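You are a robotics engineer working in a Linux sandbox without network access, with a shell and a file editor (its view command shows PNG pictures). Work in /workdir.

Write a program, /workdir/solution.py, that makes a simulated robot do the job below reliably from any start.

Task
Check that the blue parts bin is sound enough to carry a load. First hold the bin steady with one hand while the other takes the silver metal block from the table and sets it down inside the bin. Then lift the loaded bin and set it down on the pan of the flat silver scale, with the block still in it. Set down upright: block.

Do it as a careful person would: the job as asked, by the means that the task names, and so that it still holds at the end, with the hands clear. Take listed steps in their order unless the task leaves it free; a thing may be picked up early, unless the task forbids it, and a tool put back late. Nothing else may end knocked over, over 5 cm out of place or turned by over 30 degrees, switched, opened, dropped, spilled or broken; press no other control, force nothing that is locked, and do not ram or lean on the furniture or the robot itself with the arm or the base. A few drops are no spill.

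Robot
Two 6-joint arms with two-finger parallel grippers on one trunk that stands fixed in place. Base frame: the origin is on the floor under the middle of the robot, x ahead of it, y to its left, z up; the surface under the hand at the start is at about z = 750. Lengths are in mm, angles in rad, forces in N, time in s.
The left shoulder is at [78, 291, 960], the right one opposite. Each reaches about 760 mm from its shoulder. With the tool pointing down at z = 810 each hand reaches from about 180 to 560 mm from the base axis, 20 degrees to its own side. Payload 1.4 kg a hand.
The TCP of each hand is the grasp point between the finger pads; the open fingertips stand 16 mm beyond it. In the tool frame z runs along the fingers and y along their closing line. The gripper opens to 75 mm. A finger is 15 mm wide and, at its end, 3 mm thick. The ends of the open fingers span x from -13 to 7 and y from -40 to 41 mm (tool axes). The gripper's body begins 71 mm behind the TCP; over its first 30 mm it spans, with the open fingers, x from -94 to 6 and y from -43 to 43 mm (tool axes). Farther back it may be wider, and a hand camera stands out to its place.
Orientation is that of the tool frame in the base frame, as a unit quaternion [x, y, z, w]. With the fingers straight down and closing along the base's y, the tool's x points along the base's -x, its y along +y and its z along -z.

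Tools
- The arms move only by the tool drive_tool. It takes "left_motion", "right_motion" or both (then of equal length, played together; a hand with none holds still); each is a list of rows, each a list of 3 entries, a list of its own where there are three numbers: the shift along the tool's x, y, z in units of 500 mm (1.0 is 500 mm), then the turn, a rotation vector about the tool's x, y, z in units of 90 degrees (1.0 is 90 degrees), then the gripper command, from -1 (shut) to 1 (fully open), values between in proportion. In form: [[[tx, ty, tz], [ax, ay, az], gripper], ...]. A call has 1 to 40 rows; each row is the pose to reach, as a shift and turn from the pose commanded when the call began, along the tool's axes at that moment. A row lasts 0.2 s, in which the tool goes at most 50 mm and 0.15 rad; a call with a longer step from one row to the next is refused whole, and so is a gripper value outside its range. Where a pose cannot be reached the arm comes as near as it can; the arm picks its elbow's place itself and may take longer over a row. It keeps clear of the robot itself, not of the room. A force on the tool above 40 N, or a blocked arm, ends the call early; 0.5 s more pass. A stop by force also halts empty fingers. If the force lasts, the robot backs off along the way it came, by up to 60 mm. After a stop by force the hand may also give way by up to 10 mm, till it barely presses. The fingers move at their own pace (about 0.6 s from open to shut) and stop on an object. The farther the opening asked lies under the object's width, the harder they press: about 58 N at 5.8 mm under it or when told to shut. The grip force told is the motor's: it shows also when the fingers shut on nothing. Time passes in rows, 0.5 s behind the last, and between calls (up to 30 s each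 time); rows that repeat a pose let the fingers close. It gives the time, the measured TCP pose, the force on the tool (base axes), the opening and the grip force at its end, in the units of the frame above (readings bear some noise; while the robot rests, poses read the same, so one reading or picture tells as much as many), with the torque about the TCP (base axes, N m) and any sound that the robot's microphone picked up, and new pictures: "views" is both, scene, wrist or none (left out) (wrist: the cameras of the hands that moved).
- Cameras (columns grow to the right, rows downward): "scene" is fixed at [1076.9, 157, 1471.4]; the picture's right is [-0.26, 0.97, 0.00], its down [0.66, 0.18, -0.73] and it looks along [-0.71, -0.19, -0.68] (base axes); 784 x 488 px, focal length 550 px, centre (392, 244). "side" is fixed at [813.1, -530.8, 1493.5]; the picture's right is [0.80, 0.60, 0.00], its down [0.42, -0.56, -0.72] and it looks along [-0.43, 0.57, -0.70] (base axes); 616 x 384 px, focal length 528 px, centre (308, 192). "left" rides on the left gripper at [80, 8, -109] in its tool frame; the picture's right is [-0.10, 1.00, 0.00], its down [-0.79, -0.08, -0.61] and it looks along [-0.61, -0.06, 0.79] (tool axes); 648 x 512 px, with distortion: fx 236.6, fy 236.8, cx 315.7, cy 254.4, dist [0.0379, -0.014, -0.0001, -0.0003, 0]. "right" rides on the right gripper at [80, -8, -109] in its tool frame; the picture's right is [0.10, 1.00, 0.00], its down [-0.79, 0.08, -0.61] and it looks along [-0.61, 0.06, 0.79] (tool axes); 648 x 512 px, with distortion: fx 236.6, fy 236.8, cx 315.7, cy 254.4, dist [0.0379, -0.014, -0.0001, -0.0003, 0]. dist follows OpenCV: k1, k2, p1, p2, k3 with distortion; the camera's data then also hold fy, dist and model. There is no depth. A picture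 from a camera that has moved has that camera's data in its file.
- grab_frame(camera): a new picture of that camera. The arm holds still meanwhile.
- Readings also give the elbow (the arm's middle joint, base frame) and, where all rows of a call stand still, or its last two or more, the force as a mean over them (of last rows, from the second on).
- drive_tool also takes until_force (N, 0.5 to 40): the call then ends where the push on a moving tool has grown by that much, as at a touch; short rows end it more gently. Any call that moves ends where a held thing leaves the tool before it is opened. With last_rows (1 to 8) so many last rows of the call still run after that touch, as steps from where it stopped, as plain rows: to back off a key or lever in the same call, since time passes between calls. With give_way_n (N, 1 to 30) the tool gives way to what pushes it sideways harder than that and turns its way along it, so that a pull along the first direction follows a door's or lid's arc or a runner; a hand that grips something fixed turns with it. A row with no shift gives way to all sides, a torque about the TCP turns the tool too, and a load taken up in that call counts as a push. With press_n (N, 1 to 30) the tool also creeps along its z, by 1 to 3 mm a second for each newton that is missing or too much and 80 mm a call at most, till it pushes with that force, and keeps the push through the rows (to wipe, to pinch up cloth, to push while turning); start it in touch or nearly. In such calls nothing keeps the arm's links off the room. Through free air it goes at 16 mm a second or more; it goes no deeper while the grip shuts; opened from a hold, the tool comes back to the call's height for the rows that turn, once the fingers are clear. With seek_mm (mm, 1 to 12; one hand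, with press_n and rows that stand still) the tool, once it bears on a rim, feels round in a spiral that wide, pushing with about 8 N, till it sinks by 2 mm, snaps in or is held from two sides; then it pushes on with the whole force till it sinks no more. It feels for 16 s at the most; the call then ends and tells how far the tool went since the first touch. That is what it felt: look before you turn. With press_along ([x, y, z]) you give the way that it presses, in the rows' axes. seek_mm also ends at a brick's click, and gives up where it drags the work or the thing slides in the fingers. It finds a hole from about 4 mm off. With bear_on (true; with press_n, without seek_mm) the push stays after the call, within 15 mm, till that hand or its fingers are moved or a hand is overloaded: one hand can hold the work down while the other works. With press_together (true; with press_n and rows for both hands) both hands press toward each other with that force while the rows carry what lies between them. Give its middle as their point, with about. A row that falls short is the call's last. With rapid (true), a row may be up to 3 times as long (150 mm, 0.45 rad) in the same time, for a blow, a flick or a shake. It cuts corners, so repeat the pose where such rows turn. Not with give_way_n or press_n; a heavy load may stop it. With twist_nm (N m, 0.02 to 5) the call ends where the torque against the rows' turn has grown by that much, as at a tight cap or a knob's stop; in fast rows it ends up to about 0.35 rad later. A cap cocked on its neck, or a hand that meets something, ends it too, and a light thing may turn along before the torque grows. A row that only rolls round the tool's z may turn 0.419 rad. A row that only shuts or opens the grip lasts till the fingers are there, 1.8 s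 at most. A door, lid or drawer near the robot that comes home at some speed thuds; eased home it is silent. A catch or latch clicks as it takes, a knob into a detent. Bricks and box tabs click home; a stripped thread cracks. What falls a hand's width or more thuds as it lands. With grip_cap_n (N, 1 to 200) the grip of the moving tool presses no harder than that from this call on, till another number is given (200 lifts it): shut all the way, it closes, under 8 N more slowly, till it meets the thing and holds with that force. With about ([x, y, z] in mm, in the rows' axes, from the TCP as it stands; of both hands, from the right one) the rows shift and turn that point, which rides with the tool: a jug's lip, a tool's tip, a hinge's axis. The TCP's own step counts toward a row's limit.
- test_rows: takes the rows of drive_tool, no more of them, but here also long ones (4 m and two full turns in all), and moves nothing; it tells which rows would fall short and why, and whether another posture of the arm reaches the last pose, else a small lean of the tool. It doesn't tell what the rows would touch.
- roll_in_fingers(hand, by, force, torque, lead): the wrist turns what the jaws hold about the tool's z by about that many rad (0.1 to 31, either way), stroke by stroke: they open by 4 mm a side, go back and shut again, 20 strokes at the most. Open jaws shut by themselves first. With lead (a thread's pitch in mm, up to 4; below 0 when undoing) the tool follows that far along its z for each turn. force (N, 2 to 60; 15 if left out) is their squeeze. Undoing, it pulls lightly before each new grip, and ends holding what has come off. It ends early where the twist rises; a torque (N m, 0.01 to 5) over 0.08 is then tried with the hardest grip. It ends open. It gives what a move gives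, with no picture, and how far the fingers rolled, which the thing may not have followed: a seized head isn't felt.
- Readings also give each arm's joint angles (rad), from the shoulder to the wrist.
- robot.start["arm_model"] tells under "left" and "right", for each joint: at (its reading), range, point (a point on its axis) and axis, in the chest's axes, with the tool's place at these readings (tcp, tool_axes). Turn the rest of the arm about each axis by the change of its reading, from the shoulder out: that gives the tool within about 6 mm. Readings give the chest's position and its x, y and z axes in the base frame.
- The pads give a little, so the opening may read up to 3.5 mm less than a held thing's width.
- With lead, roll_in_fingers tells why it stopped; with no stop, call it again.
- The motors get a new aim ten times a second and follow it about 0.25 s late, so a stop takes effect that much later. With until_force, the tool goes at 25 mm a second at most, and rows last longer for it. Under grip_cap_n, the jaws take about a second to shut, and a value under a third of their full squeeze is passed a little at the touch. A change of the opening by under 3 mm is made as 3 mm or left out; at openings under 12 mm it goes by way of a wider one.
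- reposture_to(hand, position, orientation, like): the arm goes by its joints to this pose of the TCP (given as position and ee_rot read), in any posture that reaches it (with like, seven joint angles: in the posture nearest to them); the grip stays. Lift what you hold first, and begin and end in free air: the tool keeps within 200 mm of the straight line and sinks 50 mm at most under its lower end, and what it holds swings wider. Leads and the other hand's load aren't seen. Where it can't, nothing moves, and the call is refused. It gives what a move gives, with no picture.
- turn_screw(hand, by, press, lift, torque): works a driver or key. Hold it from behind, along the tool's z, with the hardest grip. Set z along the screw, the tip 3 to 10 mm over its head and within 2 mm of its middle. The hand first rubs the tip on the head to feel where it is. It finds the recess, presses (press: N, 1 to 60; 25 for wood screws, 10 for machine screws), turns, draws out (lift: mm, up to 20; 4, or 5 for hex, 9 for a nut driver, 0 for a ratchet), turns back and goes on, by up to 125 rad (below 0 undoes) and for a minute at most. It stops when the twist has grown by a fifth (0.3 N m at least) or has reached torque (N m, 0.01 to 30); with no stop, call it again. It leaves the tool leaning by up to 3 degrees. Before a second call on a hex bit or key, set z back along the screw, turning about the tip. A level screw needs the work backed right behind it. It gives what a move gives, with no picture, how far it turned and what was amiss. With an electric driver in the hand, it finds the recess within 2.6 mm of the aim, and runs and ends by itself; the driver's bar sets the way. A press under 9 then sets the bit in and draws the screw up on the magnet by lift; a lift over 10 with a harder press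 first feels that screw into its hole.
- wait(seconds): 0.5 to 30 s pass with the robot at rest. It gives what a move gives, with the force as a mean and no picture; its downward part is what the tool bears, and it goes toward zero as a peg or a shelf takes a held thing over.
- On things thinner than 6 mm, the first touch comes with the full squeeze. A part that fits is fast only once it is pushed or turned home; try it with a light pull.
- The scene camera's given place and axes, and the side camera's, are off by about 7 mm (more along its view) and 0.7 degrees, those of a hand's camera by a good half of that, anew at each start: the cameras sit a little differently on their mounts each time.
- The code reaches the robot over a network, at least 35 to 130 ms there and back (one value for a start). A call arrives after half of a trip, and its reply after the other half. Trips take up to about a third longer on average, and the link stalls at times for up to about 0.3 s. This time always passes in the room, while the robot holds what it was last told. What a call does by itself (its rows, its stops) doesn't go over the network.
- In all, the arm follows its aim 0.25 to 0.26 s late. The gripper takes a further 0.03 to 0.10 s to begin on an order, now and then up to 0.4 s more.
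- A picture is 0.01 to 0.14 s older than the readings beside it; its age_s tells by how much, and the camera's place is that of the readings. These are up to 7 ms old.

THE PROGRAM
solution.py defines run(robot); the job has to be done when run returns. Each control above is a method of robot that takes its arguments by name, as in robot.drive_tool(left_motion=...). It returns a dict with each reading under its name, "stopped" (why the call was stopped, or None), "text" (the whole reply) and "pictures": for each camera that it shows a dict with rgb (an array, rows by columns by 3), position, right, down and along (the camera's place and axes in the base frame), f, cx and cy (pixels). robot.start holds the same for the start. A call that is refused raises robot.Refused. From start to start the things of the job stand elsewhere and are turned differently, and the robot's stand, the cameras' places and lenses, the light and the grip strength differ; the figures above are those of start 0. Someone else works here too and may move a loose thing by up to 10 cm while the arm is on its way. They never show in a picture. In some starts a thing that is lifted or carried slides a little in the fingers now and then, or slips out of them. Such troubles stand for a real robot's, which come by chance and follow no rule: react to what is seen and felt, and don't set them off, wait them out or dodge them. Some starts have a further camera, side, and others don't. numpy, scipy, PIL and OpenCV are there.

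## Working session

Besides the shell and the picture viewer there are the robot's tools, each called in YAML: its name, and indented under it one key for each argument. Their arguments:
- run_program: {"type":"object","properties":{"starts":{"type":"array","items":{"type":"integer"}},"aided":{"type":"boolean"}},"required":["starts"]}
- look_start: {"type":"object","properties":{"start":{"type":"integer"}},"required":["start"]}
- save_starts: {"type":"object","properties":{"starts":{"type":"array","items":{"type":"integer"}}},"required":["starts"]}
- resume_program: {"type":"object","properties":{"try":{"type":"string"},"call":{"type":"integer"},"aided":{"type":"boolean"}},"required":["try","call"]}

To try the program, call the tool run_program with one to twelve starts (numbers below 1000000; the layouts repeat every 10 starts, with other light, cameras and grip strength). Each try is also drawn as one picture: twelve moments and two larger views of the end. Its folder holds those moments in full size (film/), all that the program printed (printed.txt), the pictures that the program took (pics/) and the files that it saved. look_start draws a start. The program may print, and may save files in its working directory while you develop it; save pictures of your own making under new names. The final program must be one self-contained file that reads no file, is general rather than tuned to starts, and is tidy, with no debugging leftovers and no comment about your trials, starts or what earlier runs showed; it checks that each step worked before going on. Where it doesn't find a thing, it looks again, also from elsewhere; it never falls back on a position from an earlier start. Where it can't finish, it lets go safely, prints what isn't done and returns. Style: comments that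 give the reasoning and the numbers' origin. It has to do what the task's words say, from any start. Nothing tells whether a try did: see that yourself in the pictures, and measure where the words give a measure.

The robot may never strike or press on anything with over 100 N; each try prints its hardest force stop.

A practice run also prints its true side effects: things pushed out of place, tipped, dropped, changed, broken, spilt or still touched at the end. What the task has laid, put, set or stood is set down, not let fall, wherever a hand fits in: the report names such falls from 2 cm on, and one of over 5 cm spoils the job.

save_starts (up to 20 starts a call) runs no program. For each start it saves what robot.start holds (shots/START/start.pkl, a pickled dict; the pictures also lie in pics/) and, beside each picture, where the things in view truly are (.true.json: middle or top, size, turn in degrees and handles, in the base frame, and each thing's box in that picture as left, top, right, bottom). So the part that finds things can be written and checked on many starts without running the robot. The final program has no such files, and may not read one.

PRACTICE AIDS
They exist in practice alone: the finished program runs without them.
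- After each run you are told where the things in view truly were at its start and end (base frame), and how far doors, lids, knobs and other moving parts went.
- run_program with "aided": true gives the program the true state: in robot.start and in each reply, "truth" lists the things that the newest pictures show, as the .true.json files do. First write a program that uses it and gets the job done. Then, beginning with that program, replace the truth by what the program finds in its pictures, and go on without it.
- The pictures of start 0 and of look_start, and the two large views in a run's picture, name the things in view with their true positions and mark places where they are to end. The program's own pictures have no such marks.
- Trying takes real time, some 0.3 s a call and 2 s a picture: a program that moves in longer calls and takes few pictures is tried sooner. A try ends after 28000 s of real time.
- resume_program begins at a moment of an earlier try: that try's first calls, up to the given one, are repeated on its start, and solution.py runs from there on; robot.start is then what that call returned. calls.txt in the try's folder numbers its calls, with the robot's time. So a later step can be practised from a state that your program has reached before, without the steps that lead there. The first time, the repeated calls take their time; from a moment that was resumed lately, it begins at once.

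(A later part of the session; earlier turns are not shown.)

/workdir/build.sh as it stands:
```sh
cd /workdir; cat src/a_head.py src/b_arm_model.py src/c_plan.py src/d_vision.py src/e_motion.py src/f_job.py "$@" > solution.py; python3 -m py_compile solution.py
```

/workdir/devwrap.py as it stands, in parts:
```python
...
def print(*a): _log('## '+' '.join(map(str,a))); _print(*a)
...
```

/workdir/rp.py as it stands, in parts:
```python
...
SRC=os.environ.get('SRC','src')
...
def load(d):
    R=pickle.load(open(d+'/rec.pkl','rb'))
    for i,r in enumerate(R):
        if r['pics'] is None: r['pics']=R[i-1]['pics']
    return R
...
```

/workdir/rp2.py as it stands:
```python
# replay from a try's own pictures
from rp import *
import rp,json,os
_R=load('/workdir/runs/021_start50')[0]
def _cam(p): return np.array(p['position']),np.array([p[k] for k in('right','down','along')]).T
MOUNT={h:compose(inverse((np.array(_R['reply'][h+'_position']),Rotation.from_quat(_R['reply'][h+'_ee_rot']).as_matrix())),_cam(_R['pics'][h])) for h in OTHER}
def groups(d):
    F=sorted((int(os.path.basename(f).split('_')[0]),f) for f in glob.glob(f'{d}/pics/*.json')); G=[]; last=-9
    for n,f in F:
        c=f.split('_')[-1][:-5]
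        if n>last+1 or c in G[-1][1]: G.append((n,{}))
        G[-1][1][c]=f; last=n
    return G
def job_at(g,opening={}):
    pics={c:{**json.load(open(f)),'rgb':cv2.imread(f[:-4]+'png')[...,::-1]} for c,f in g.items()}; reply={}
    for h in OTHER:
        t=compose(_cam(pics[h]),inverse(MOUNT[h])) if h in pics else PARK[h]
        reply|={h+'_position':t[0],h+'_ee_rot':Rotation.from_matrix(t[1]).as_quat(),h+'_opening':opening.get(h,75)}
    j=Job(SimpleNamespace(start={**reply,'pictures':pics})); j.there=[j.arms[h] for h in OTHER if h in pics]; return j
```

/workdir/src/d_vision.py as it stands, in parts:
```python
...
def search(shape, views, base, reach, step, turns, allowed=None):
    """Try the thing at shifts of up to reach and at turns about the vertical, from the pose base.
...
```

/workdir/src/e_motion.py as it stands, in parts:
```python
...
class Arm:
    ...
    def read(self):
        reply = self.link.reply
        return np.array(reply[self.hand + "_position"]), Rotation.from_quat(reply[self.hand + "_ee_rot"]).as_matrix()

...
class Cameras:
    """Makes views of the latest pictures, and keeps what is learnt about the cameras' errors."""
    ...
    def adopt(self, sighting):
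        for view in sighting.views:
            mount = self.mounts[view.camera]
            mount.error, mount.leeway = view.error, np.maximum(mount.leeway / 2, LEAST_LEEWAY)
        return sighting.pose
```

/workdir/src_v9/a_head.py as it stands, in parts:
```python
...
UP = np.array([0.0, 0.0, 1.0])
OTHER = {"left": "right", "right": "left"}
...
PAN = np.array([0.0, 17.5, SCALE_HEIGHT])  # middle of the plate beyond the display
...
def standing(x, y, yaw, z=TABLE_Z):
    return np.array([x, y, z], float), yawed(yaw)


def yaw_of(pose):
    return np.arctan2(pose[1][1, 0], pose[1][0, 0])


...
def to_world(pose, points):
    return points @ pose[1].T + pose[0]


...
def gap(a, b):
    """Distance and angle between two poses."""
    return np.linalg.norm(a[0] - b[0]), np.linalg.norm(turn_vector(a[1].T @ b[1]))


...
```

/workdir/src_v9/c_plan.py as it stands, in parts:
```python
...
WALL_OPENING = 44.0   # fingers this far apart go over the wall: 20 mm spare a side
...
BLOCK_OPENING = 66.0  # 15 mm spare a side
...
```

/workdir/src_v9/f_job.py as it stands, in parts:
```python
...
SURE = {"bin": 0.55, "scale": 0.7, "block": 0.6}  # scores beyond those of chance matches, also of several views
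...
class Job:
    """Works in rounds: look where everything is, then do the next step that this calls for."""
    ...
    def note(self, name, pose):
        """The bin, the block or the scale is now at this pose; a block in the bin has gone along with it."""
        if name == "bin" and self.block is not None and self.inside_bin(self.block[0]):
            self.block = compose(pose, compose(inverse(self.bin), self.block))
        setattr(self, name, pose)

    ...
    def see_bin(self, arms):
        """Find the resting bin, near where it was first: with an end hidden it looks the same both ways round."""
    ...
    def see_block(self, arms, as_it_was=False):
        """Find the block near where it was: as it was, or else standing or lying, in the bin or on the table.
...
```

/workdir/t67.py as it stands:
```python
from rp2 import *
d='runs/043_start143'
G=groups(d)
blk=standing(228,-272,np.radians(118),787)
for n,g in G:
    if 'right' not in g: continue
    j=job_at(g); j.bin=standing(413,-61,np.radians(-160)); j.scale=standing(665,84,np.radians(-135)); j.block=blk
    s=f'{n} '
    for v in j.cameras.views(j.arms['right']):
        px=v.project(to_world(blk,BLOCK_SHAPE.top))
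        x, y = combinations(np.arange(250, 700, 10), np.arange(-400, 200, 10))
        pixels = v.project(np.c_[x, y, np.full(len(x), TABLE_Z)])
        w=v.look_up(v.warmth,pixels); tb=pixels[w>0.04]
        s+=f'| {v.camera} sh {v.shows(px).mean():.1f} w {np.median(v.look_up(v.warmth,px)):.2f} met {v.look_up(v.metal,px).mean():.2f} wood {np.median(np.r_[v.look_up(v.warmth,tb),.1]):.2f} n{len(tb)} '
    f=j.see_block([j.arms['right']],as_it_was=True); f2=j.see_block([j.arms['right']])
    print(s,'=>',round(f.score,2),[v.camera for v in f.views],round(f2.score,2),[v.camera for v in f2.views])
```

```bash
cd /workdir && export OMP_NUM_THREADS=1 OPENBLAS_NUM_THREADS=1 && cat > t70.py <<'E'
# start survey on many starts; usage: SRC=.. t70.py out lo hi [hide]
from rp2 import *
import re
out,lo,hi=sys.argv[1],int(sys.argv[2]),int(sys.argv[3]); hide=sys.argv[4:]
S={}
for d in sorted(glob.glob('runs/*_start*'))+glob.glob('shots/*'):
    s=int(re.search(r'(\d+)$',d).group(1))
    if all(os.path.exists(f'{d}/pics/000_{c}.png') for c in('left','right','scene')) and (s not in S or d.startswith('shots')): S[s]=d
def truth(s):
    T={}
    for k in range(s%10,40,10):
        for f in glob.glob(f'shots/{k}/pics/*.true.json'):
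            for t in json.load(open(f))['things']: T.setdefault(t['name'],t)
    return T
def err(p,t,per,off=np.zeros(3)):
    if p is None: return (np.nan,np.nan)
    c=np.array(t.get('centre',t.get('top')))
    return np.linalg.norm((to_world(p,off)-c)[:2]),abs((np.degrees(yaw_of(p))-t['yaw']+per/2)%per-per/2)
R={}
for s,d in sorted(S.items()):
    if not lo<=s<=hi: continue
    g={c:f'{d}/pics/000_{c}.json' for c in('scene','side','left','right') if c not in hide and os.path.exists(f'{d}/pics/000_{c}.json')}
    j=job_at(g); T=truth(s); r={'cast':dict(getattr(j.cameras,'casts',{}))}
    for name,see,tn,per,off in(('bin',j.see_bin,'blue parts bin',360,0*UP),('scale',j.see_scale,'parts scale pan',360,PAN),('block',j.see_block,'short test block',90,0*UP)):
        f=see(j.free_arms); r[name]=(f.score,*err(f.pose,T[tn],per,off),''.join(v.camera[:2] for v in f.views))
        if f.score>=SURE[name]: j.note(name,j.cameras.adopt(f))
        else:
            t=T[tn]; c=t.get('centre',t.get('top')); p=standing(*c[:2],np.radians(t['yaw'])); setattr(j,name,(p[0]-p[1]@(off*[1,1,0]),p[1]))
    R[s]=r; pickle.dump(R,open(out,'wb'))
E
time python3 t70.py v/new.pkl 140 149 && python3 - <<'E'
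import pickle
for s,r in pickle.load(open('/workdir/v/new.pkl','rb')).items(): print(s,{k:round(float(v),2) for k,v in r['cast'].items()},*[(n,*[round(float(x),2) for x in r[n][:3]],r[n][3]) for n in('bin','scale','block')])
E
python3 t67.py | sed 's/.*| right/right/'
```

```text
140 {'scene': -0.02, 'side': -0.01, 'left': 0.05, 'right': -0.02} ('bin', 1.72, 11.52, 0.14, 'scsile') ('scale', 1.92, 11.55, 0.23, 'scsile') ('block', 1.54, 10.29, 1.85, 'scsileri')
141 {'scene': -0.02, 'side': -0.04, 'left': 0.03, 'right': -0.03} ('bin', 1.24, 5.95, 0.06, 'scsiri') ('scale', 1.49, 6.12, 0.16, 'scsi') ('block', 1.57, 5.27, 2.32, 'scsileri')
142 {'scene': -0.01, 'side': -0.0, 'left': -0.01, 'right': -0.01} ('bin', 1.68, 3.54, 0.21, 'scsiri') ('scale', 0.76, 3.55, 0.13, 'si') ('block', 1.41, 2.59, 1.04, 'scleri')
143 {'scene': -0.04, 'side': -0.04, 'left': -0.08, 'right': -0.14} ('bin', 1.75, 1.05, 0.34, 'scsileri') ('scale', 1.33, 4.81, 0.15, 'scsi') ('block', 1.02, 3.39, 0.17, 'scsile')
144 {'scene': -0.06, 'side': -0.01, 'left': 0.03, 'right': 0.01} ('bin', 1.6, 7.21, 0.12, 'scsile') ('scale', 1.85, 5.03, 0.03, 'scsile') ('block', 1.66, 4.29, 0.03, 'scsileri')
145 {'scene': 0.0, 'side': -0.03, 'left': 0.02, 'right': -0.0} ('bin', 1.84, 5.73, 0.31, 'scsileri') ('scale', 1.91, 5.02, 0.27, 'scsile') ('block', 1.31, 6.42, 0.83, 'scsileri')
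146 {'scene': -0.02, 'side': 0.02, 'left': 0.02, 'right': 0.01} ('bin', 2.07, 3.19, 0.32, 'scsileri') ('scale', 1.73, 8.43, 0.1, 'scsile') ('block', 1.17, 6.14, 0.88, 'scsiri')
147 {'scene': -0.02, 'side': -0.09, 'left': -0.06, 'right': -0.02} ('bin', 2.18, 3.33, 0.05, 'scsileri') ('scale', 2.35, 2.47, 0.12, 'scsileri') ('block', 1.17, 2.71, 0.07, 'scsiri')
148 {'scene': 0.01, 'side': -0.01, 'left': -0.03, 'right': -0.09} ('bin', 2.13, 2.54, 0.65, 'scsileri') ('scale', 1.68, 4.23, 0.58, 'scsile') ('block', 1.54, 2.22, 0.72, 'scsileri')
149 {'scene': -0.02, 'side': -0.04, 'left': -0.0, 'right': 0.04} ('bin', 2.0, 2.52, 1.04, 'scsileri') ('scale', 1.52, 3.13, 0.27, 'scsi') ('block', 1.47, 1.82, 1.11, 'scsileri')
right sh 0.2 w 0.00 met 0.25 wood 0.12 n974  => 1.04 ['scene', 'side', 'right'] 1.04 ['scene', 'side', 'right']
real	0m40.052s
user	0m39.030s
sys	0m1.008s
Traceback (most recent call last):
  File "/workdir/t67.py", line 7, in <module>
    j=job_at(g); j.bin=standing(413,-61,np.radians(-160)); j.scale=standing(665,84,np.radians(-135)); j.block=blk
  File "/workdir/rp2.py", line 19, in job_at
    j=Job(SimpleNamespace(start={**reply,'pictures':pics})); j.there=[j.arms[h] for h in OTHER if h in pics]; return j
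  File "<string>", line 1373, in __init__
  File "<string>", line 1314, in __init__
  File "<string>", line 1318, in colour_cast
  File "<string>", line 1331, in view
  File "<string>", line 1171, in picture
AttributeError: 'types.SimpleNamespace' object has no attribute 'grab_frame'
```

```bash
cd /workdir && export OMP_NUM_THREADS=1 OPENBLAS_NUM_THREADS=1 && python3 - <<'E'
s=open('rp2.py').read()
s=s.replace("def job_at(g,opening={}):","def job_at(g,opening={},casts=None):")
s=s.replace("    j=Job(SimpleNamespace(start={**reply,'pictures':pics}));","    keep=getattr(Cameras,'colour_cast',None)\n    if keep and casts is not None: Cameras.colour_cast=lambda self,c: casts.get(c,0.0)\n    j=Job(SimpleNamespace(start={**reply,'pictures':pics}))\n    if keep: Cameras.colour_cast=keep\n   ")
open('rp2.py','w').write(s)
s=open('t67.py').read()
s=s.replace("for n,g in G:","C=getattr(job_at(G[0][1]).cameras,'casts',{})\nfor n,g in G:").replace("j=job_at(g);","j=job_at(g,casts=C);")
open('t67.py','w').write(s)
E
python3 t67.py | sed 's/|.*| right/right/' | head -14
(python3 t70.py v/new.pkl 0 6000; SRC=src_v9 python3 t70.py v/old.pkl 0 6000) > v/t70.log 2>&1 &
```

```text
0 right sh 0.2 w 0.00 met 0.25 wood 0.12 n974  => 1.04 ['scene', 'side', 'right'] 1.04 ['scene', 'side', 'right']
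16 right sh 0.0 w 0.00 met 0.00 wood 0.10 n880  => 0.62 ['side'] 0.62 ['side']
21 right sh 1.0 w -0.00 met 1.00 wood 0.13 n852  => 1.11 ['side', 'right'] 1.11 ['side', 'right']
25 right sh 1.0 w -0.02 met 0.62 wood 0.12 n900  => 0.77 ['right'] 0.77 ['right']
32 right sh 0.0 w 0.00 met 0.00 wood 0.10 n776  => 0.62 ['side'] 0.62 ['side']
37 right sh 1.0 w -0.00 met 1.00 wood 0.13 n848  => 1.1 ['side', 'right'] 1.1 ['side', 'right']
41 right sh 1.0 w -0.02 met 0.66 wood 0.12 n896  => 0.77 ['right'] 0.77 ['right']
48 right sh 0.0 w 0.00 met 0.00 wood 0.10 n834  => 0.62 ['side'] 0.62 ['side']
53 right sh 1.0 w 0.02 met 0.62 wood 0.11 n929  => 1.06 ['side', 'right'] 1.06 ['side', 'right']
61 right sh 1.0 w 0.01 met 0.62 wood 0.13 n596  => 1.12 ['side', 'right'] 1.12 ['side', 'right']
69 right sh 1.0 w -0.02 met 0.98 wood 0.09 n504  => 0.56 ['right'] 0.56 ['right']
77 right sh 0.8 w 0.00 met 0.38 wood 0.12 n1009  => 0.85 ['side', 'right'] 0.85 ['side', 'right']
84 right sh 1.0 w 0.08 met 0.38 wood 0.10 n923  => 0.53 ['right'] 0.53 ['right']
90 right sh 0.0 w 0.00 met 0.00 wood 0.10 n816  => 0.62 ['side'] 0.62 ['side']
```

save_starts:
  starts: [5020,5021,5022,5023,5024,5025,5026,5027,5028,5029,5030,5031,5032,5033,5034,5035,5036,5037,5038,5039]

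```text
shots/5020: start.pkl, pics/000_scene.true.json, pics/000_right.true.json, pics/000_left.true.json, pics/000_side.true.json
shots/5021: start.pkl, pics/000_scene.true.json, pics/000_right.true.json, pics/000_left.true.json, pics/000_side.true.json
shots/5022: start.pkl, pics/000_scene.true.json, pics/000_right.true.json, pics/000_left.true.json, pics/000_side.true.json
shots/5023: start.pkl, pics/000_scene.true.json, pics/000_right.true.json, pics/000_left.true.json, pics/000_side.true.json
shots/5024: start.pkl, pics/000_scene.true.json, pics/000_right.true.json, pics/000_left.true.json, pics/000_side.true.json
shots/5025: start.pkl, pics/000_scene.true.json, pics/000_right.true.json, pics/000_left.true.json, pics/000_side.true.json
shots/5026: start.pkl, pics/000_scene.true.json, pics/000_right.true.json, pics/000_left.true.json, pics/000_side.true.json
shots/5027: start.pkl, pics/000_scene.true.json, pics/000_right.true.json, pics/000_left.true.json, pics/000_side.true.json
shots/5028: start.pkl, pics/000_scene.true.json, pics/000_right.true.json, pics/000_left.true.json, pics/000_side.true.json
shots/5029: start.pkl, pics/000_scene.true.json, pics/000_right.true.json, pics/000_left.true.json, pics/000_side.true.json
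shots/5030: start.pkl, pics/000_scene.true.json, pics/000_right.true.json, pics/000_left.true.json, pics/000_side.true.json
shots/5031: start.pkl, pics/000_scene.true.json, pics/000_right.true.json, pics/000_left.true.json, pics/000_side.true.json
shots/5032: start.pkl, pics/000_scene.true.json, pics/000_right.true.json, pics/000_left.true.json, pics/000_side.true.json
shots/5033: start.pkl, pics/000_scene.true.json, pics/000_right.true.json, pics/000_left.true.json, pics/000_side.true.json
shots/5034: start.pkl, pics/000_scene.true.json, pics/000_right.true.json, pics/000_left.true.json, pics/000_side.true.json
shots/5035: start.pkl, pics/000_scene.true.json, pics/000_right.true.json, pics/000_left.true.json, pics/000_side.true.json
shots/5036: start.pkl, pics/000_scene.true.json, pics/000_right.true.json, pics/000_left.true.json, pics/000_side.true.json
shots/5037: start.pkl, pics/000_scene.true.json, pics/000_right.true.json, pics/000_left.true.json, pics/000_side.true.json
shots/5038: start.pkl, pics/000_scene.true.json, pics/000_right.true.json, pics/000_left.true.json, pics/000_side.true.json
shots/5039: start.pkl, pics/000_scene.true.json, pics/000_right.true.json, pics/000_left.true.json, pics/000_side.true.json
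```

```bash
cd /workdir && export OMP_NUM_THREADS=1 OPENBLAS_NUM_THREADS=1 && cat > t71.py <<'E'
# hand-only close looks at bin and block in the unaided tries; usage: SRC=.. t71.py out
from rp2 import *
import re
out=sys.argv[1]
def truth(s):
    T={}
    for k in range(s%10,40,10):
        for f in glob.glob(f'shots/{k}/pics/*.true.json'):
            for t in json.load(open(f))['things']: T.setdefault(t['name'],t)
    return T
R={}
for d in sorted(glob.glob('runs/*_start1??')):
    s=int(d[-3:])
    if s<110 or not os.path.exists(d+'/pics/000_left.png') or os.path.exists(d+'/log.txt'): continue
    G=groups(d); T=truth(s); C=getattr(job_at(G[0][1]).cameras,'casts',{})
    B=standing(*T['blue parts bin']['centre'][:2],np.radians(T['blue parts bin']['yaw']))
    K=standing(*T['short test block']['centre'][:2],np.radians(T['short test block']['yaw']),787.5)
    P_=standing(*T['parts scale pan']['top'][:2],np.radians(T['parts scale pan']['yaw'])); P_=(P_[0]-P_[1]@(PAN*[1,1,0]),P_[1])
    hands=[(n,g,[h for h in OTHER if h in g]) for n,g in G[1:]]; hands=[x for x in hands if len(x[2])==1][:5]
    for i,(n,g,(h,)) in enumerate(hands):
        if i==2: continue
        j=job_at(g,{h:WALL_OPENING if i<2 else BLOCK_OPENING},C); j.bin,j.block,j.scale=B,K,P_; j.cameras.fixed=[]
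        f=j.see_bin([j.arms[h]]) if i<2 else j.see_block([j.arms[h]],as_it_was=True)
        R[s,n,h,'bin' if i<2 else 'block']=(f.score,np.nan if f.pose is None else gap(f.pose,B if i<2 else K)[0],C.get(h,0))
    pickle.dump(R,open(out,'wb'))
E
sleep 560; cat v/t70.log; ls -la v/new.pkl v/old.pkl
```

```text
-rw-r--r-- 1 agent agent 40363 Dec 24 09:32 v/new.pkl
-rw-r--r-- 1 agent agent 12283 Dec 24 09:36 v/old.pkl
```

```bash
cd /workdir && sleep 570; python3 -c "
import pickle
for n in('new','old'): print(len(pickle.load(open(f'v/{n}.pkl','rb'))))"; pgrep -f t70.py
```

```text
136
156
```

```bash
cd /workdir && export OMP_NUM_THREADS=1 OPENBLAS_NUM_THREADS=1 && python3 t70.py v/new2.pkl 5020 6000 && cat > t72.py <<'E'
import pickle,sys,numpy as np
L=lambda ns:{k:v for n in ns.split(',') for k,v in pickle.load(open(f'/workdir/v/{n}.pkl','rb')).items()}
SURE={"bin": 0.55, "scale": 0.7, "block": 0.6}
for ns in sys.argv[1:]:
    R=L(ns); print(ns,len(R))
    for n in SURE:
        A=np.array([r[n][:3] for r in R.values()],float); print(' ',n,'score',np.round(np.percentile(A[:,0],[0,3,10,50]),2),'views',round(np.mean([len(r[n][3])/2 for r in R.values()]),2),'err',np.round(np.nanpercentile(A[:,1],[50,90,100]),1),
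          'unsure',[(s,round(float(r[n][0]),2)) for s,r in R.items() if r[n][0]<SURE[n]],'wrong',[(s,round(float(r[n][0]),2),round(r[n][1]),round(r[n][2]),r[n][3]) for s,r in R.items() if r[n][0]>=SURE[n] and (r[n][1]>25 or r[n][2]>10)])
    C=[(s,c,round(float(v),2)) for s,r in R.items() for c,v in r['cast'].items() if abs(v)>0.11 or v==0]; print('  casts',C)
E
python3 t72.py old new,new2; (python3 t71.py v/hnew.pkl; SRC=src_v9 python3 t71.py v/hold.pkl) > v/t71.log 2>&1; cat v/t71.log
```

```text
old 156
  bin score [1.01 1.36 1.63 1.93] views 3.64 err [ 5.2  9.  18.3] unsure [] wrong []
  scale score [0.76 1.27 1.42 1.79] views 2.79 err [ 5.2  9.7 13.9] unsure [] wrong []
  block score [0.29 0.97 1.15 1.5 ] views 3.65 err [ 5.   8.7 13.7] unsure [(5023, 0.29)] wrong []
  casts []
new,new2 156
  bin score [1.22 1.34 1.55 1.9 ] views 3.65 err [ 4.8  8.6 14. ] unsure [] wrong []
  scale score [0.76 1.31 1.41 1.8 ] views 2.82 err [ 5.2  8.9 14. ] unsure [] wrong []
  block score [0.6  1.02 1.17 1.51] views 3.71 err [ 4.8  8.4 12.9] unsure [] wrong []
  casts [(54, 'side', -0.12), (65, 'side', 0.22), (128, 'left', -0.16), (129, 'side', 0.0), (143, 'right', -0.14), (5000, 'side', 0.0)]
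```

```bash
cd /workdir && export OMP_NUM_THREADS=1 OPENBLAS_NUM_THREADS=1 && cat > t73.py <<'E'
import pickle,sys,numpy as np
O,N=(pickle.load(open(f'/workdir/v/{n}.pkl','rb')) for n in sys.argv[1:3])
for k in('bin','block'):
    for nm,R in(('old',O),('new',N)):
        A=np.array([v[:2] for key,v in R.items() if key[3]==k]); print(k,nm,len(A),np.round(np.percentile(A[:,0],[0,3,10,50]),2),'missed',[key[:3] for key,v in R.items() if key[3]==k and v[0]==0])
print([(k,round(O[k][0],2),round(N[k][0],2),round(float(N[k][2]),2)) for k in N if abs(N[k][0]-O[k][0])>0.1])
E
python3 t73.py hold hnew; python3 - <<'E'
import pickle,cv2,numpy as np
for n in('old','new2'): r=pickle.load(open(f'/workdir/v/{n}.pkl','rb'))[5023]; print(r)
ims=[cv2.resize(cv2.imread(f),(520,340)) for f in [f'/workdir/shots/5023/pics/000_{c}.png' for c in('scene','side','right')]+[__import__('glob').glob(f'/workdir/{d}/pics/000_side.png')[0] for d in('runs/*_start65','runs/*_start129','shots/5000')]]
cv2.imwrite('/workdir/v/film.png',np.vstack([np.hstack(ims[:3]),np.hstack(ims[3:])]))
E
```

```text
bin old 80 [0.   0.   0.   0.65] missed [(111, 10, 'left'), (112, 9, 'left'), (114, 9, 'left'), (119, 9, 'left'), (120, 9, 'left'), (121, 10, 'left'), (122, 10, 'left'), (131, 6, 'left'), (131, 10, 'left'), (132, 10, 'left'), (134, 9, 'left'), (139, 9, 'left'), (140, 9, 'left'), (141, 10, 'left'), (142, 10, 'left'), (144, 9, 'left'), (149, 9, 'left')]
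bin new 80 [0.   0.   0.   0.65] missed [(111, 10, 'left'), (114, 9, 'left'), (119, 9, 'left'), (120, 9, 'left'), (121, 10, 'left'), (122, 10, 'left'), (131, 6, 'left'), (131, 10, 'left'), (132, 10, 'left'), (134, 9, 'left'), (139, 9, 'left'), (140, 9, 'left'), (141, 10, 'left'), (142, 10, 'left'), (149, 9, 'left')]
block old 80 [0.   0.   0.46 0.61] missed [(125, 23, 'right'), (137, 25, 'left'), (143, 21, 'right'), (143, 25, 'right'), (147, 25, 'left')]
block new 80 [0.   0.16 0.47 0.62] missed [(125, 23, 'right'), (137, 25, 'left'), (147, 25, 'left')]
[((110, 5, 'left', 'bin'), np.float64(0.88), np.float64(0.63), 0.02), ((112, 9, 'left', 'bin'), 0.0, np.float64(0.49), -0.02), ((143, 21, 'right', 'block'), 0.0, np.float64(0.76), -0.14), ((143, 25, 'right', 'block'), 0.0, np.float64(0.77), -0.14), ((144, 9, 'left', 'bin'), 0.0, np.float64(0.46), 0.03), ((148, 20, 'right', 'block'), np.float64(0.52), np.float64(0.65), -0.09), ((148, 24, 'right', 'block'), np.float64(0.53), np.float64(0.69), -0.09)]
{'cast': {}, 'bin': (np.float64(1.8527123449424847), np.float64(5.689361697569272), np.float64(0.07608722424367897), 'scsileri'), 'scale': (np.float64(1.754975813684403), np.float64(8.47219360588058), np.float64(0.3243435083483348), 'scsile'), 'block': (np.float64(0.29475221566810084), np.float64(3.021506640293329), np.float64(19.415352962023846), 'ri')}
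{'cast': {'scene': np.float32(-0.018163133), 'side': np.float32(-0.02194955), 'left': np.float32(-0.021410985), 'right': np.float32(0.009861719)}, 'bin': (np.float64(1.7704273534309736), np.float64(1.5619189036578975), np.float64(0.028028021530843716), 'scsileri'), 'scale': (np.float64(1.6838387942051032), np.float64(3.695870830284293), np.float64(0.3190136539765547), 'scsile'), 'block': (np.float64(0.6036296033313738), np.float64(2.791105379613131), np.float64(0.053256449176757314), 'siri')}
```

View /workdir/v/film.png

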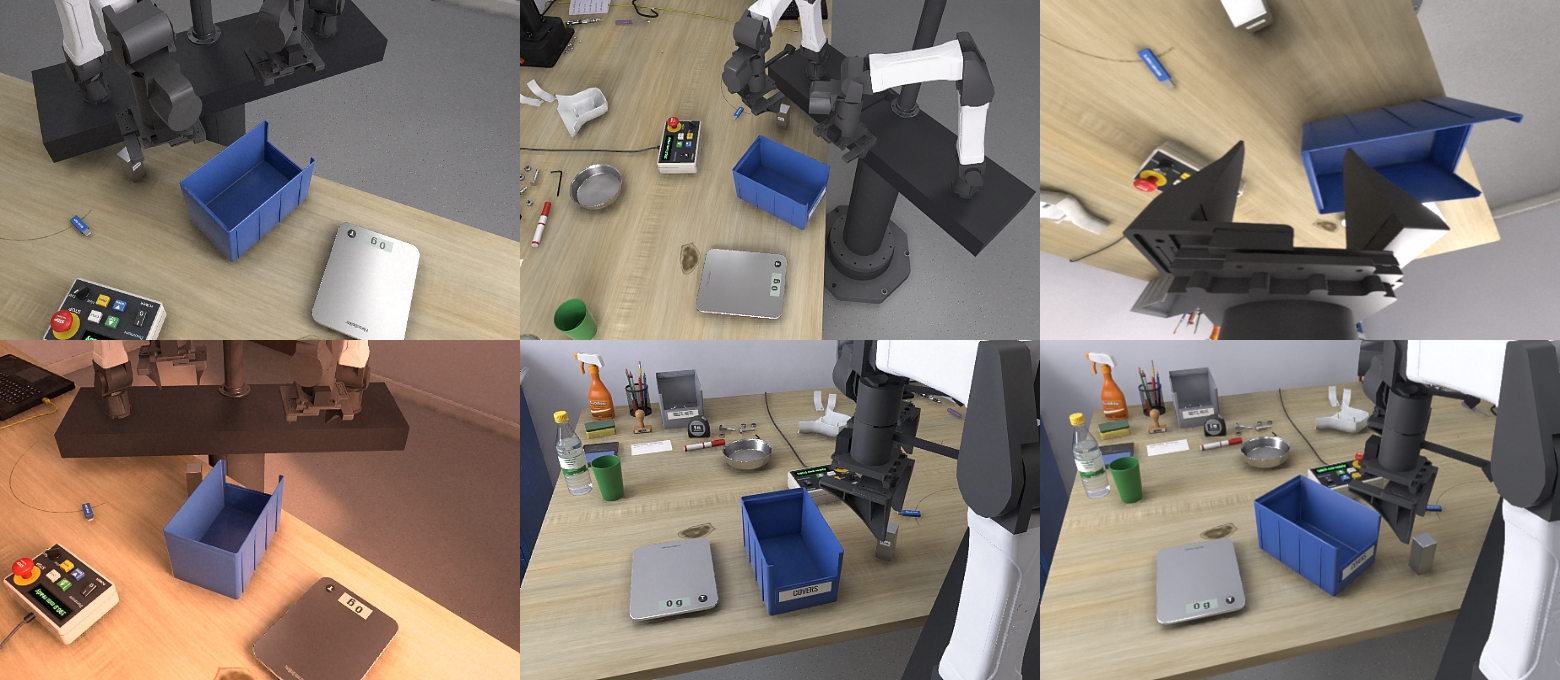

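save_starts:
  starts: [5040,5041,5042,5043,5044,5045,5046,5047,5048,5049,5050,5051,5052,5053,5054,5055,5056,5057,5058,5059]

```text
shots/5040: start.pkl, pics/000_scene.true.json, pics/000_right.true.json, pics/000_left.true.json, pics/000_side.true.json
shots/5041: start.pkl, pics/000_scene.true.json, pics/000_right.true.json, pics/000_left.true.json, pics/000_side.true.json
shots/5042: start.pkl, pics/000_scene.true.json, pics/000_right.true.json, pics/000_left.true.json, pics/000_side.true.json
shots/5043: start.pkl, pics/000_scene.true.json, pics/000_right.true.json, pics/000_left.true.json, pics/000_side.true.json
shots/5044: start.pkl, pics/000_scene.true.json, pics/000_right.true.json, pics/000_left.true.json, pics/000_side.true.json
shots/5045: start.pkl, pics/000_scene.true.json, pics/000_right.true.json, pics/000_left.true.json, pics/000_side.true.json
shots/5046: start.pkl, pics/000_scene.true.json, pics/000_right.true.json, pics/000_left.true.json, pics/000_side.true.json
shots/5047: start.pkl, pics/000_scene.true.json, pics/000_right.true.json, pics/000_left.true.json, pics/000_side.true.json
shots/5048: start.pkl, pics/000_scene.true.json, pics/000_right.true.json, pics/000_left.true.json, pics/000_side.true.json
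shots/5049: start.pkl, pics/000_scene.true.json, pics/000_right.true.json, pics/000_left.true.json, pics/000_side.true.json
shots/5050: start.pkl, pics/000_scene.true.json, pics/000_right.true.json, pics/000_left.true.json, pics/000_side.true.json
shots/5051: start.pkl, pics/000_scene.true.json, pics/000_right.true.json, pics/000_left.true.json, pics/000_side.true.json
shots/5052: start.pkl, pics/000_scene.true.json, pics/000_right.true.json, pics/000_left.true.json, pics/000_side.true.json
shots/5053: start.pkl, pics/000_scene.true.json, pics/000_right.true.json, pics/000_left.true.json, pics/000_side.true.json
shots/5054: start.pkl, pics/000_scene.true.json, pics/000_right.true.json, pics/000_left.true.json, pics/000_side.true.json
shots/5055: start.pkl, pics/000_scene.true.json, pics/000_right.true.json, pics/000_left.true.json, pics/000_side.true.json
shots/5056: start.pkl, pics/000_scene.true.json, pics/000_right.true.json, pics/000_left.true.json, pics/000_side.true.json
shots/5057: start.pkl, pics/000_scene.true.json, pics/000_right.true.json, pics/000_left.true.json, pics/000_side.true.json
shots/5058: start.pkl, pics/000_scene.true.json, pics/000_right.true.json, pics/000_left.true.json, pics/000_side.true.json
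shots/5059: start.pkl, pics/000_scene.true.json, pics/000_right.true.json, pics/000_left.true.json, pics/000_side.true.json
```

save_starts:
  starts: [5060,5061,5062,5063,5064,5065,5066,5067,5068,5069,5070,5071,5072,5073,5074,5075,5076,5077,5078,5079]

```text
shots/5060: start.pkl, pics/000_scene.true.json, pics/000_right.true.json, pics/000_left.true.json, pics/000_side.true.json
shots/5061: start.pkl, pics/000_scene.true.json, pics/000_right.true.json, pics/000_left.true.json, pics/000_side.true.json
shots/5062: start.pkl, pics/000_scene.true.json, pics/000_right.true.json, pics/000_left.true.json, pics/000_side.true.json
shots/5063: start.pkl, pics/000_scene.true.json, pics/000_right.true.json, pics/000_left.true.json, pics/000_side.true.json
shots/5064: start.pkl, pics/000_scene.true.json, pics/000_right.true.json, pics/000_left.true.json, pics/000_side.true.json
shots/5065: start.pkl, pics/000_scene.true.json, pics/000_right.true.json, pics/000_left.true.json, pics/000_side.true.json
shots/5066: start.pkl, pics/000_scene.true.json, pics/000_right.true.json, pics/000_left.true.json, pics/000_side.true.json
shots/5067: start.pkl, pics/000_scene.true.json, pics/000_right.true.json, pics/000_left.true.json, pics/000_side.true.json
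shots/5068: start.pkl, pics/000_scene.true.json, pics/000_right.true.json, pics/000_left.true.json, pics/000_side.true.json
shots/5069: start.pkl, pics/000_scene.true.json, pics/000_right.true.json, pics/000_left.true.json, pics/000_side.true.json
shots/5070: start.pkl, pics/000_scene.true.json, pics/000_right.true.json, pics/000_left.true.json, pics/000_side.true.json
shots/5071: start.pkl, pics/000_scene.true.json, pics/000_right.true.json, pics/000_left.true.json, pics/000_side.true.json
shots/5072: start.pkl, pics/000_scene.true.json, pics/000_right.true.json, pics/000_left.true.json, pics/000_side.true.json
shots/5073: start.pkl, pics/000_scene.true.json, pics/000_right.true.json, pics/000_left.true.json, pics/000_side.true.json
shots/5074: start.pkl, pics/000_scene.true.json, pics/000_right.true.json, pics/000_left.true.json, pics/000_side.true.json
shots/5075: start.pkl, pics/000_scene.true.json, pics/000_right.true.json, pics/000_left.true.json, pics/000_side.true.json
shots/5076: start.pkl, pics/000_scene.true.json, pics/000_right.true.json, pics/000_left.true.json, pics/000_side.true.json
shots/5077: start.pkl, pics/000_scene.true.json, pics/000_right.true.json, pics/000_left.true.json, pics/000_side.true.json
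shots/5078: start.pkl, pics/000_scene.true.json, pics/000_right.true.json, pics/000_left.true.json, pics/000_side.true.json
shots/5079: start.pkl, pics/000_scene.true.json, pics/000_right.true.json, pics/000_left.true.json, pics/000_side.true.json
```

save_starts:
  starts: [5080,5081,5082,5083,5084,5085,5086,5087,5088,5089,5090,5091,5092,5093,5094,5095,5096,5097,5098,5099]

```text
shots/5080: start.pkl, pics/000_scene.true.json, pics/000_right.true.json, pics/000_left.true.json, pics/000_side.true.json
shots/5081: start.pkl, pics/000_scene.true.json, pics/000_right.true.json, pics/000_left.true.json, pics/000_side.true.json
shots/5082: start.pkl, pics/000_scene.true.json, pics/000_right.true.json, pics/000_left.true.json, pics/000_side.true.json
shots/5083: start.pkl, pics/000_scene.true.json, pics/000_right.true.json, pics/000_left.true.json, pics/000_side.true.json
shots/5084: start.pkl, pics/000_scene.true.json, pics/000_right.true.json, pics/000_left.true.json, pics/000_side.true.json
shots/5085: start.pkl, pics/000_scene.true.json, pics/000_right.true.json, pics/000_left.true.json, pics/000_side.true.json
shots/5086: start.pkl, pics/000_scene.true.json, pics/000_right.true.json, pics/000_left.true.json, pics/000_side.true.json
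shots/5087: start.pkl, pics/000_scene.true.json, pics/000_right.true.json, pics/000_left.true.json, pics/000_side.true.json
shots/5088: start.pkl, pics/000_scene.true.json, pics/000_right.true.json, pics/000_left.true.json, pics/000_side.true.json
shots/5089: start.pkl, pics/000_scene.true.json, pics/000_right.true.json, pics/000_left.true.json, pics/000_side.true.json
shots/5090: start.pkl, pics/000_scene.true.json, pics/000_right.true.json, pics/000_left.true.json, pics/000_side.true.json
shots/5091: start.pkl, pics/000_scene.true.json, pics/000_right.true.json, pics/000_left.true.json, pics/000_side.true.json
shots/5092: start.pkl, pics/000_scene.true.json, pics/000_right.true.json, pics/000_left.true.json, pics/000_side.true.json
shots/5093: start.pkl, pics/000_scene.true.json, pics/000_right.true.json, pics/000_left.true.json, pics/000_side.true.json
shots/5094: start.pkl, pics/000_scene.true.json, pics/000_right.true.json, pics/000_left.true.json, pics/000_side.true.json
shots/5095: start.pkl, pics/000_scene.true.json, pics/000_right.true.json, pics/000_left.true.json, pics/000_side.true.json
shots/5096: start.pkl, pics/000_scene.true.json, pics/000_right.true.json, pics/000_left.true.json, pics/000_side.true.json
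shots/5097: start.pkl, pics/000_scene.true.json, pics/000_right.true.json, pics/000_left.true.json, pics/000_side.true.json
shots/5098: start.pkl, pics/000_scene.true.json, pics/000_right.true.json, pics/000_left.true.json, pics/000_side.true.json
shots/5099: start.pkl, pics/000_scene.true.json, pics/000_right.true.json, pics/000_left.true.json, pics/000_side.true.json
```

save_starts:
  starts: [5100,5101,5102,5103,5104,5105,5106,5107,5108,5109,5110,5111,5112,5113,5114,5115,5116,5117,5118,5119]

```text
shots/5100: start.pkl, pics/000_scene.true.json, pics/000_right.true.json, pics/000_left.true.json, pics/000_side.true.json
shots/5101: start.pkl, pics/000_scene.true.json, pics/000_right.true.json, pics/000_left.true.json, pics/000_side.true.json
shots/5102: start.pkl, pics/000_scene.true.json, pics/000_right.true.json, pics/000_left.true.json, pics/000_side.true.json
shots/5103: start.pkl, pics/000_scene.true.json, pics/000_right.true.json, pics/000_left.true.json, pics/000_side.true.json
shots/5104: start.pkl, pics/000_scene.true.json, pics/000_right.true.json, pics/000_left.true.json, pics/000_side.true.json
shots/5105: start.pkl, pics/000_scene.true.json, pics/000_right.true.json, pics/000_left.true.json, pics/000_side.true.json
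shots/5106: start.pkl, pics/000_scene.true.json, pics/000_right.true.json, pics/000_left.true.json, pics/000_side.true.json
shots/5107: start.pkl, pics/000_scene.true.json, pics/000_right.true.json, pics/000_left.true.json, pics/000_side.true.json
shots/5108: start.pkl, pics/000_scene.true.json, pics/000_right.true.json, pics/000_left.true.json, pics/000_side.true.json
shots/5109: start.pkl, pics/000_scene.true.json, pics/000_right.true.json, pics/000_left.true.json, pics/000_side.true.json
shots/5110: start.pkl, pics/000_scene.true.json, pics/000_right.true.json, pics/000_left.true.json, pics/000_side.true.json
shots/5111: start.pkl, pics/000_scene.true.json, pics/000_right.true.json, pics/000_left.true.json, pics/000_side.true.json
shots/5112: start.pkl, pics/000_scene.true.json, pics/000_right.true.json, pics/000_left.true.json, pics/000_side.true.json
shots/5113: start.pkl, pics/000_scene.true.json, pics/000_right.true.json, pics/000_left.true.json, pics/000_side.true.json
shots/5114: start.pkl, pics/000_scene.true.json, pics/000_right.true.json, pics/000_left.true.json, pics/000_side.true.json
shots/5115: start.pkl, pics/000_scene.true.json, pics/000_right.true.json, pics/000_left.true.json, pics/000_side.true.json
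shots/5116: start.pkl, pics/000_scene.true.json, pics/000_right.true.json, pics/000_left.true.json, pics/000_side.true.json
shots/5117: start.pkl, pics/000_scene.true.json, pics/000_right.true.json, pics/000_left.true.json, pics/000_side.true.json
shots/5118: start.pkl, pics/000_scene.true.json, pics/000_right.true.json, pics/000_left.true.json, pics/000_side.true.json
shots/5119: start.pkl, pics/000_scene.true.json, pics/000_right.true.json, pics/000_left.true.json, pics/000_side.true.json
```

```bash
cd /workdir && export OMP_NUM_THREADS=1 OPENBLAS_NUM_THREADS=1 && python3 t70.py v/new3.pkl 5040 6000; python3 t72.py new3; cat > t74.py <<'E'
from rp2 import *
import re
S={}
for d in sorted(glob.glob('runs/*_start*'))+glob.glob('shots/*'):
    s=int(re.search(r'(\d+)$',d).group(1))
    if all(os.path.exists(f'{d}/pics/000_{c}.png') for c in('left','right','scene')) and (s not in S or d.startswith('shots')): S[s]=d
C={k:v['cast'] for n in('new','new2','new3') for k,v in pickle.load(open(f'v/{n}.pkl','rb')).items()}
print('no side',[s for s,d in S.items() if not os.path.exists(f'{d}/pics/000_side.png')])
for c in('right','left','scene','side'):
    rows=[]
    for s,d in S.items():
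        im=cv2.imread(f'{d}/pics/000_{c}.png').astype(np.float32); g=im.mean(2)
        a,b=cv2.GaussianBlur(g,(0,0),.7),cv2.GaussianBlur(g,(0,0),2.5)
        gr=lambda x:np.hypot(cv2.Sobel(x,-1,1,0),cv2.Sobel(x,-1,0,1))
        ga,gb=gr(a),gr(b); m=gb>np.percentile(gb,98)
        rows.append((s,C[s][c],np.median(g),(im.max(2)>250).mean()*100,np.percentile(ga[m],80)/np.percentile(gb[m],80),np.median(np.abs(g-cv2.GaussianBlur(g,(0,0),1.5)))))
    A=np.array(rows); print(c)
    for k,n in enumerate(('cast','median','sat%','sharp','grain'),1):
        o=A[A[:,k].argsort()]; f=lambda r:' '.join(f'{int(x[0])}:{x[k]:.2f}' for x in r); print('  ',n,'low',f(o[:4]),'| mid %.2f |'%np.median(A[:,k]),'high',f(o[-4:]))
E
python3 t74.py
```

```text
new3 80
  bin score [1.4  1.53 1.63 1.93] views 3.65 err [ 5.6  9.4 14.7] unsure [] wrong []
  scale score [1.17 1.36 1.44 1.72] views 2.75 err [ 5.6  9.9 16.9] unsure [] wrong []
  block score [0.55 0.94 1.14 1.46] views 3.6 err [ 5.4  8.6 15.2] unsure [(5106, 0.55)] wrong []
  casts [(5108, 'side', 0.0)]
no side []
right
   cast low 143:-0.14 111:-0.09 148:-0.09 5079:-0.08 | mid -0.01 | high 110:0.07 107:0.08 42:0.08 5090:0.09
   median low 27:67.67 65:91.00 28:93.33 105:95.00 | mid 126.83 | high 103:159.00 5062:159.67 144:164.33 5054:179.33
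   sat% low 1:0.00 51:0.00 55:0.00 52:0.00 | mid 0.53 | high 5033:12.27 5048:14.37 43:14.62 5054:16.60
   sharp low 5108:1.74 46:1.76 112:1.76 5118:1.77 | mid 2.06 | high 17:2.30 5048:2.31 5006:2.36 19:2.37
   grain low 105:0.60 5019:0.61 5078:0.63 39:0.64 | mid 1.00 | high 62:1.74 5085:1.79 67:1.81 14:1.84
left
   cast low 128:-0.16 5114:-0.09 143:-0.08 111:-0.07 | mid -0.00 | high 28:0.05 140:0.05 108:0.06 5075:0.07
   median low 36:71.33 5005:75.33 5065:77.33 5115:80.00 | mid 119.00 | high 101:154.00 5012:155.33 5080:156.00 5069:157.00
   sat% low 5:0.00 12:0.00 30:0.00 33:0.00 | mid 0.30 | high 18:8.43 117:9.18 25:9.37 5107:17.53
   sharp low 120:1.81 5017:1.83 5045:1.83 5083:1.84 | mid 2.12 | high 56:2.34 14:2.35 5110:2.37 55:2.39
   grain low 5083:0.55 52:0.58 5119:0.60 5065:0.61 | mid 0.96 | high 33:1.77 56:1.78 35:1.90 5037:2.01
scene
   cast low 123:-0.08 5048:-0.08 5066:-0.08 5042:-0.07 | mid -0.02 | high 5114:0.03 5055:0.04 108:0.04 5076:0.08
   median low 5106:88.00 5027:88.33 112:88.67 16:91.33 | mid 121.17 | high 144:159.33 5069:163.33 104:176.00 38:236.33
   sat% low 16:0.00 26:0.00 149:0.00 114:0.00 | mid 1.11 | high 65:17.14 104:19.40 5033:19.45 38:47.70
   sharp low 13:1.90 114:1.94 146:1.95 5035:2.02 | mid 2.37 | high 112:2.69 119:2.70 5012:2.71 137:2.75
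   grain low 38:0.65 127:0.71 5042:0.76 5044:0.78 | mid 1.35 | high 149:2.07 5103:2.07 0:2.11 5:2.23
side
   cast low 54:-0.12 3:-0.10 147:-0.09 5053:-0.08 | mid -0.02 | high 34:0.04 5039:0.04 24:0.09 65:0.22
   median low 122:82.67 60:85.67 5039:88.67 42:89.67 | mid 121.67 | high 53:160.67 110:161.33 5071:168.00 5030:172.67
   sat% low 101:0.00 5019:0.00 134:0.00 9:0.00 | mid 1.16 | high 5029:16.88 5033:17.38 65:18.37 5071:25.30
   sharp low 139:1.97 21:2.00 5000:2.02 5019:2.03 | mid 2.40 | high 43:2.73 41:2.75 142:2.78 5001:2.79
   grain low 37:0.77 5066:0.81 5019:0.82 8:0.83 | mid 1.47 | high 5018:2.29 5069:2.31 5118:2.36 5075:2.51
```

```bash
cd /workdir && sh build.sh && awk 'length>120' solution.py | wc -l && cp solution.py final_e.py && cp -r src src_v10
```

```text
0
```

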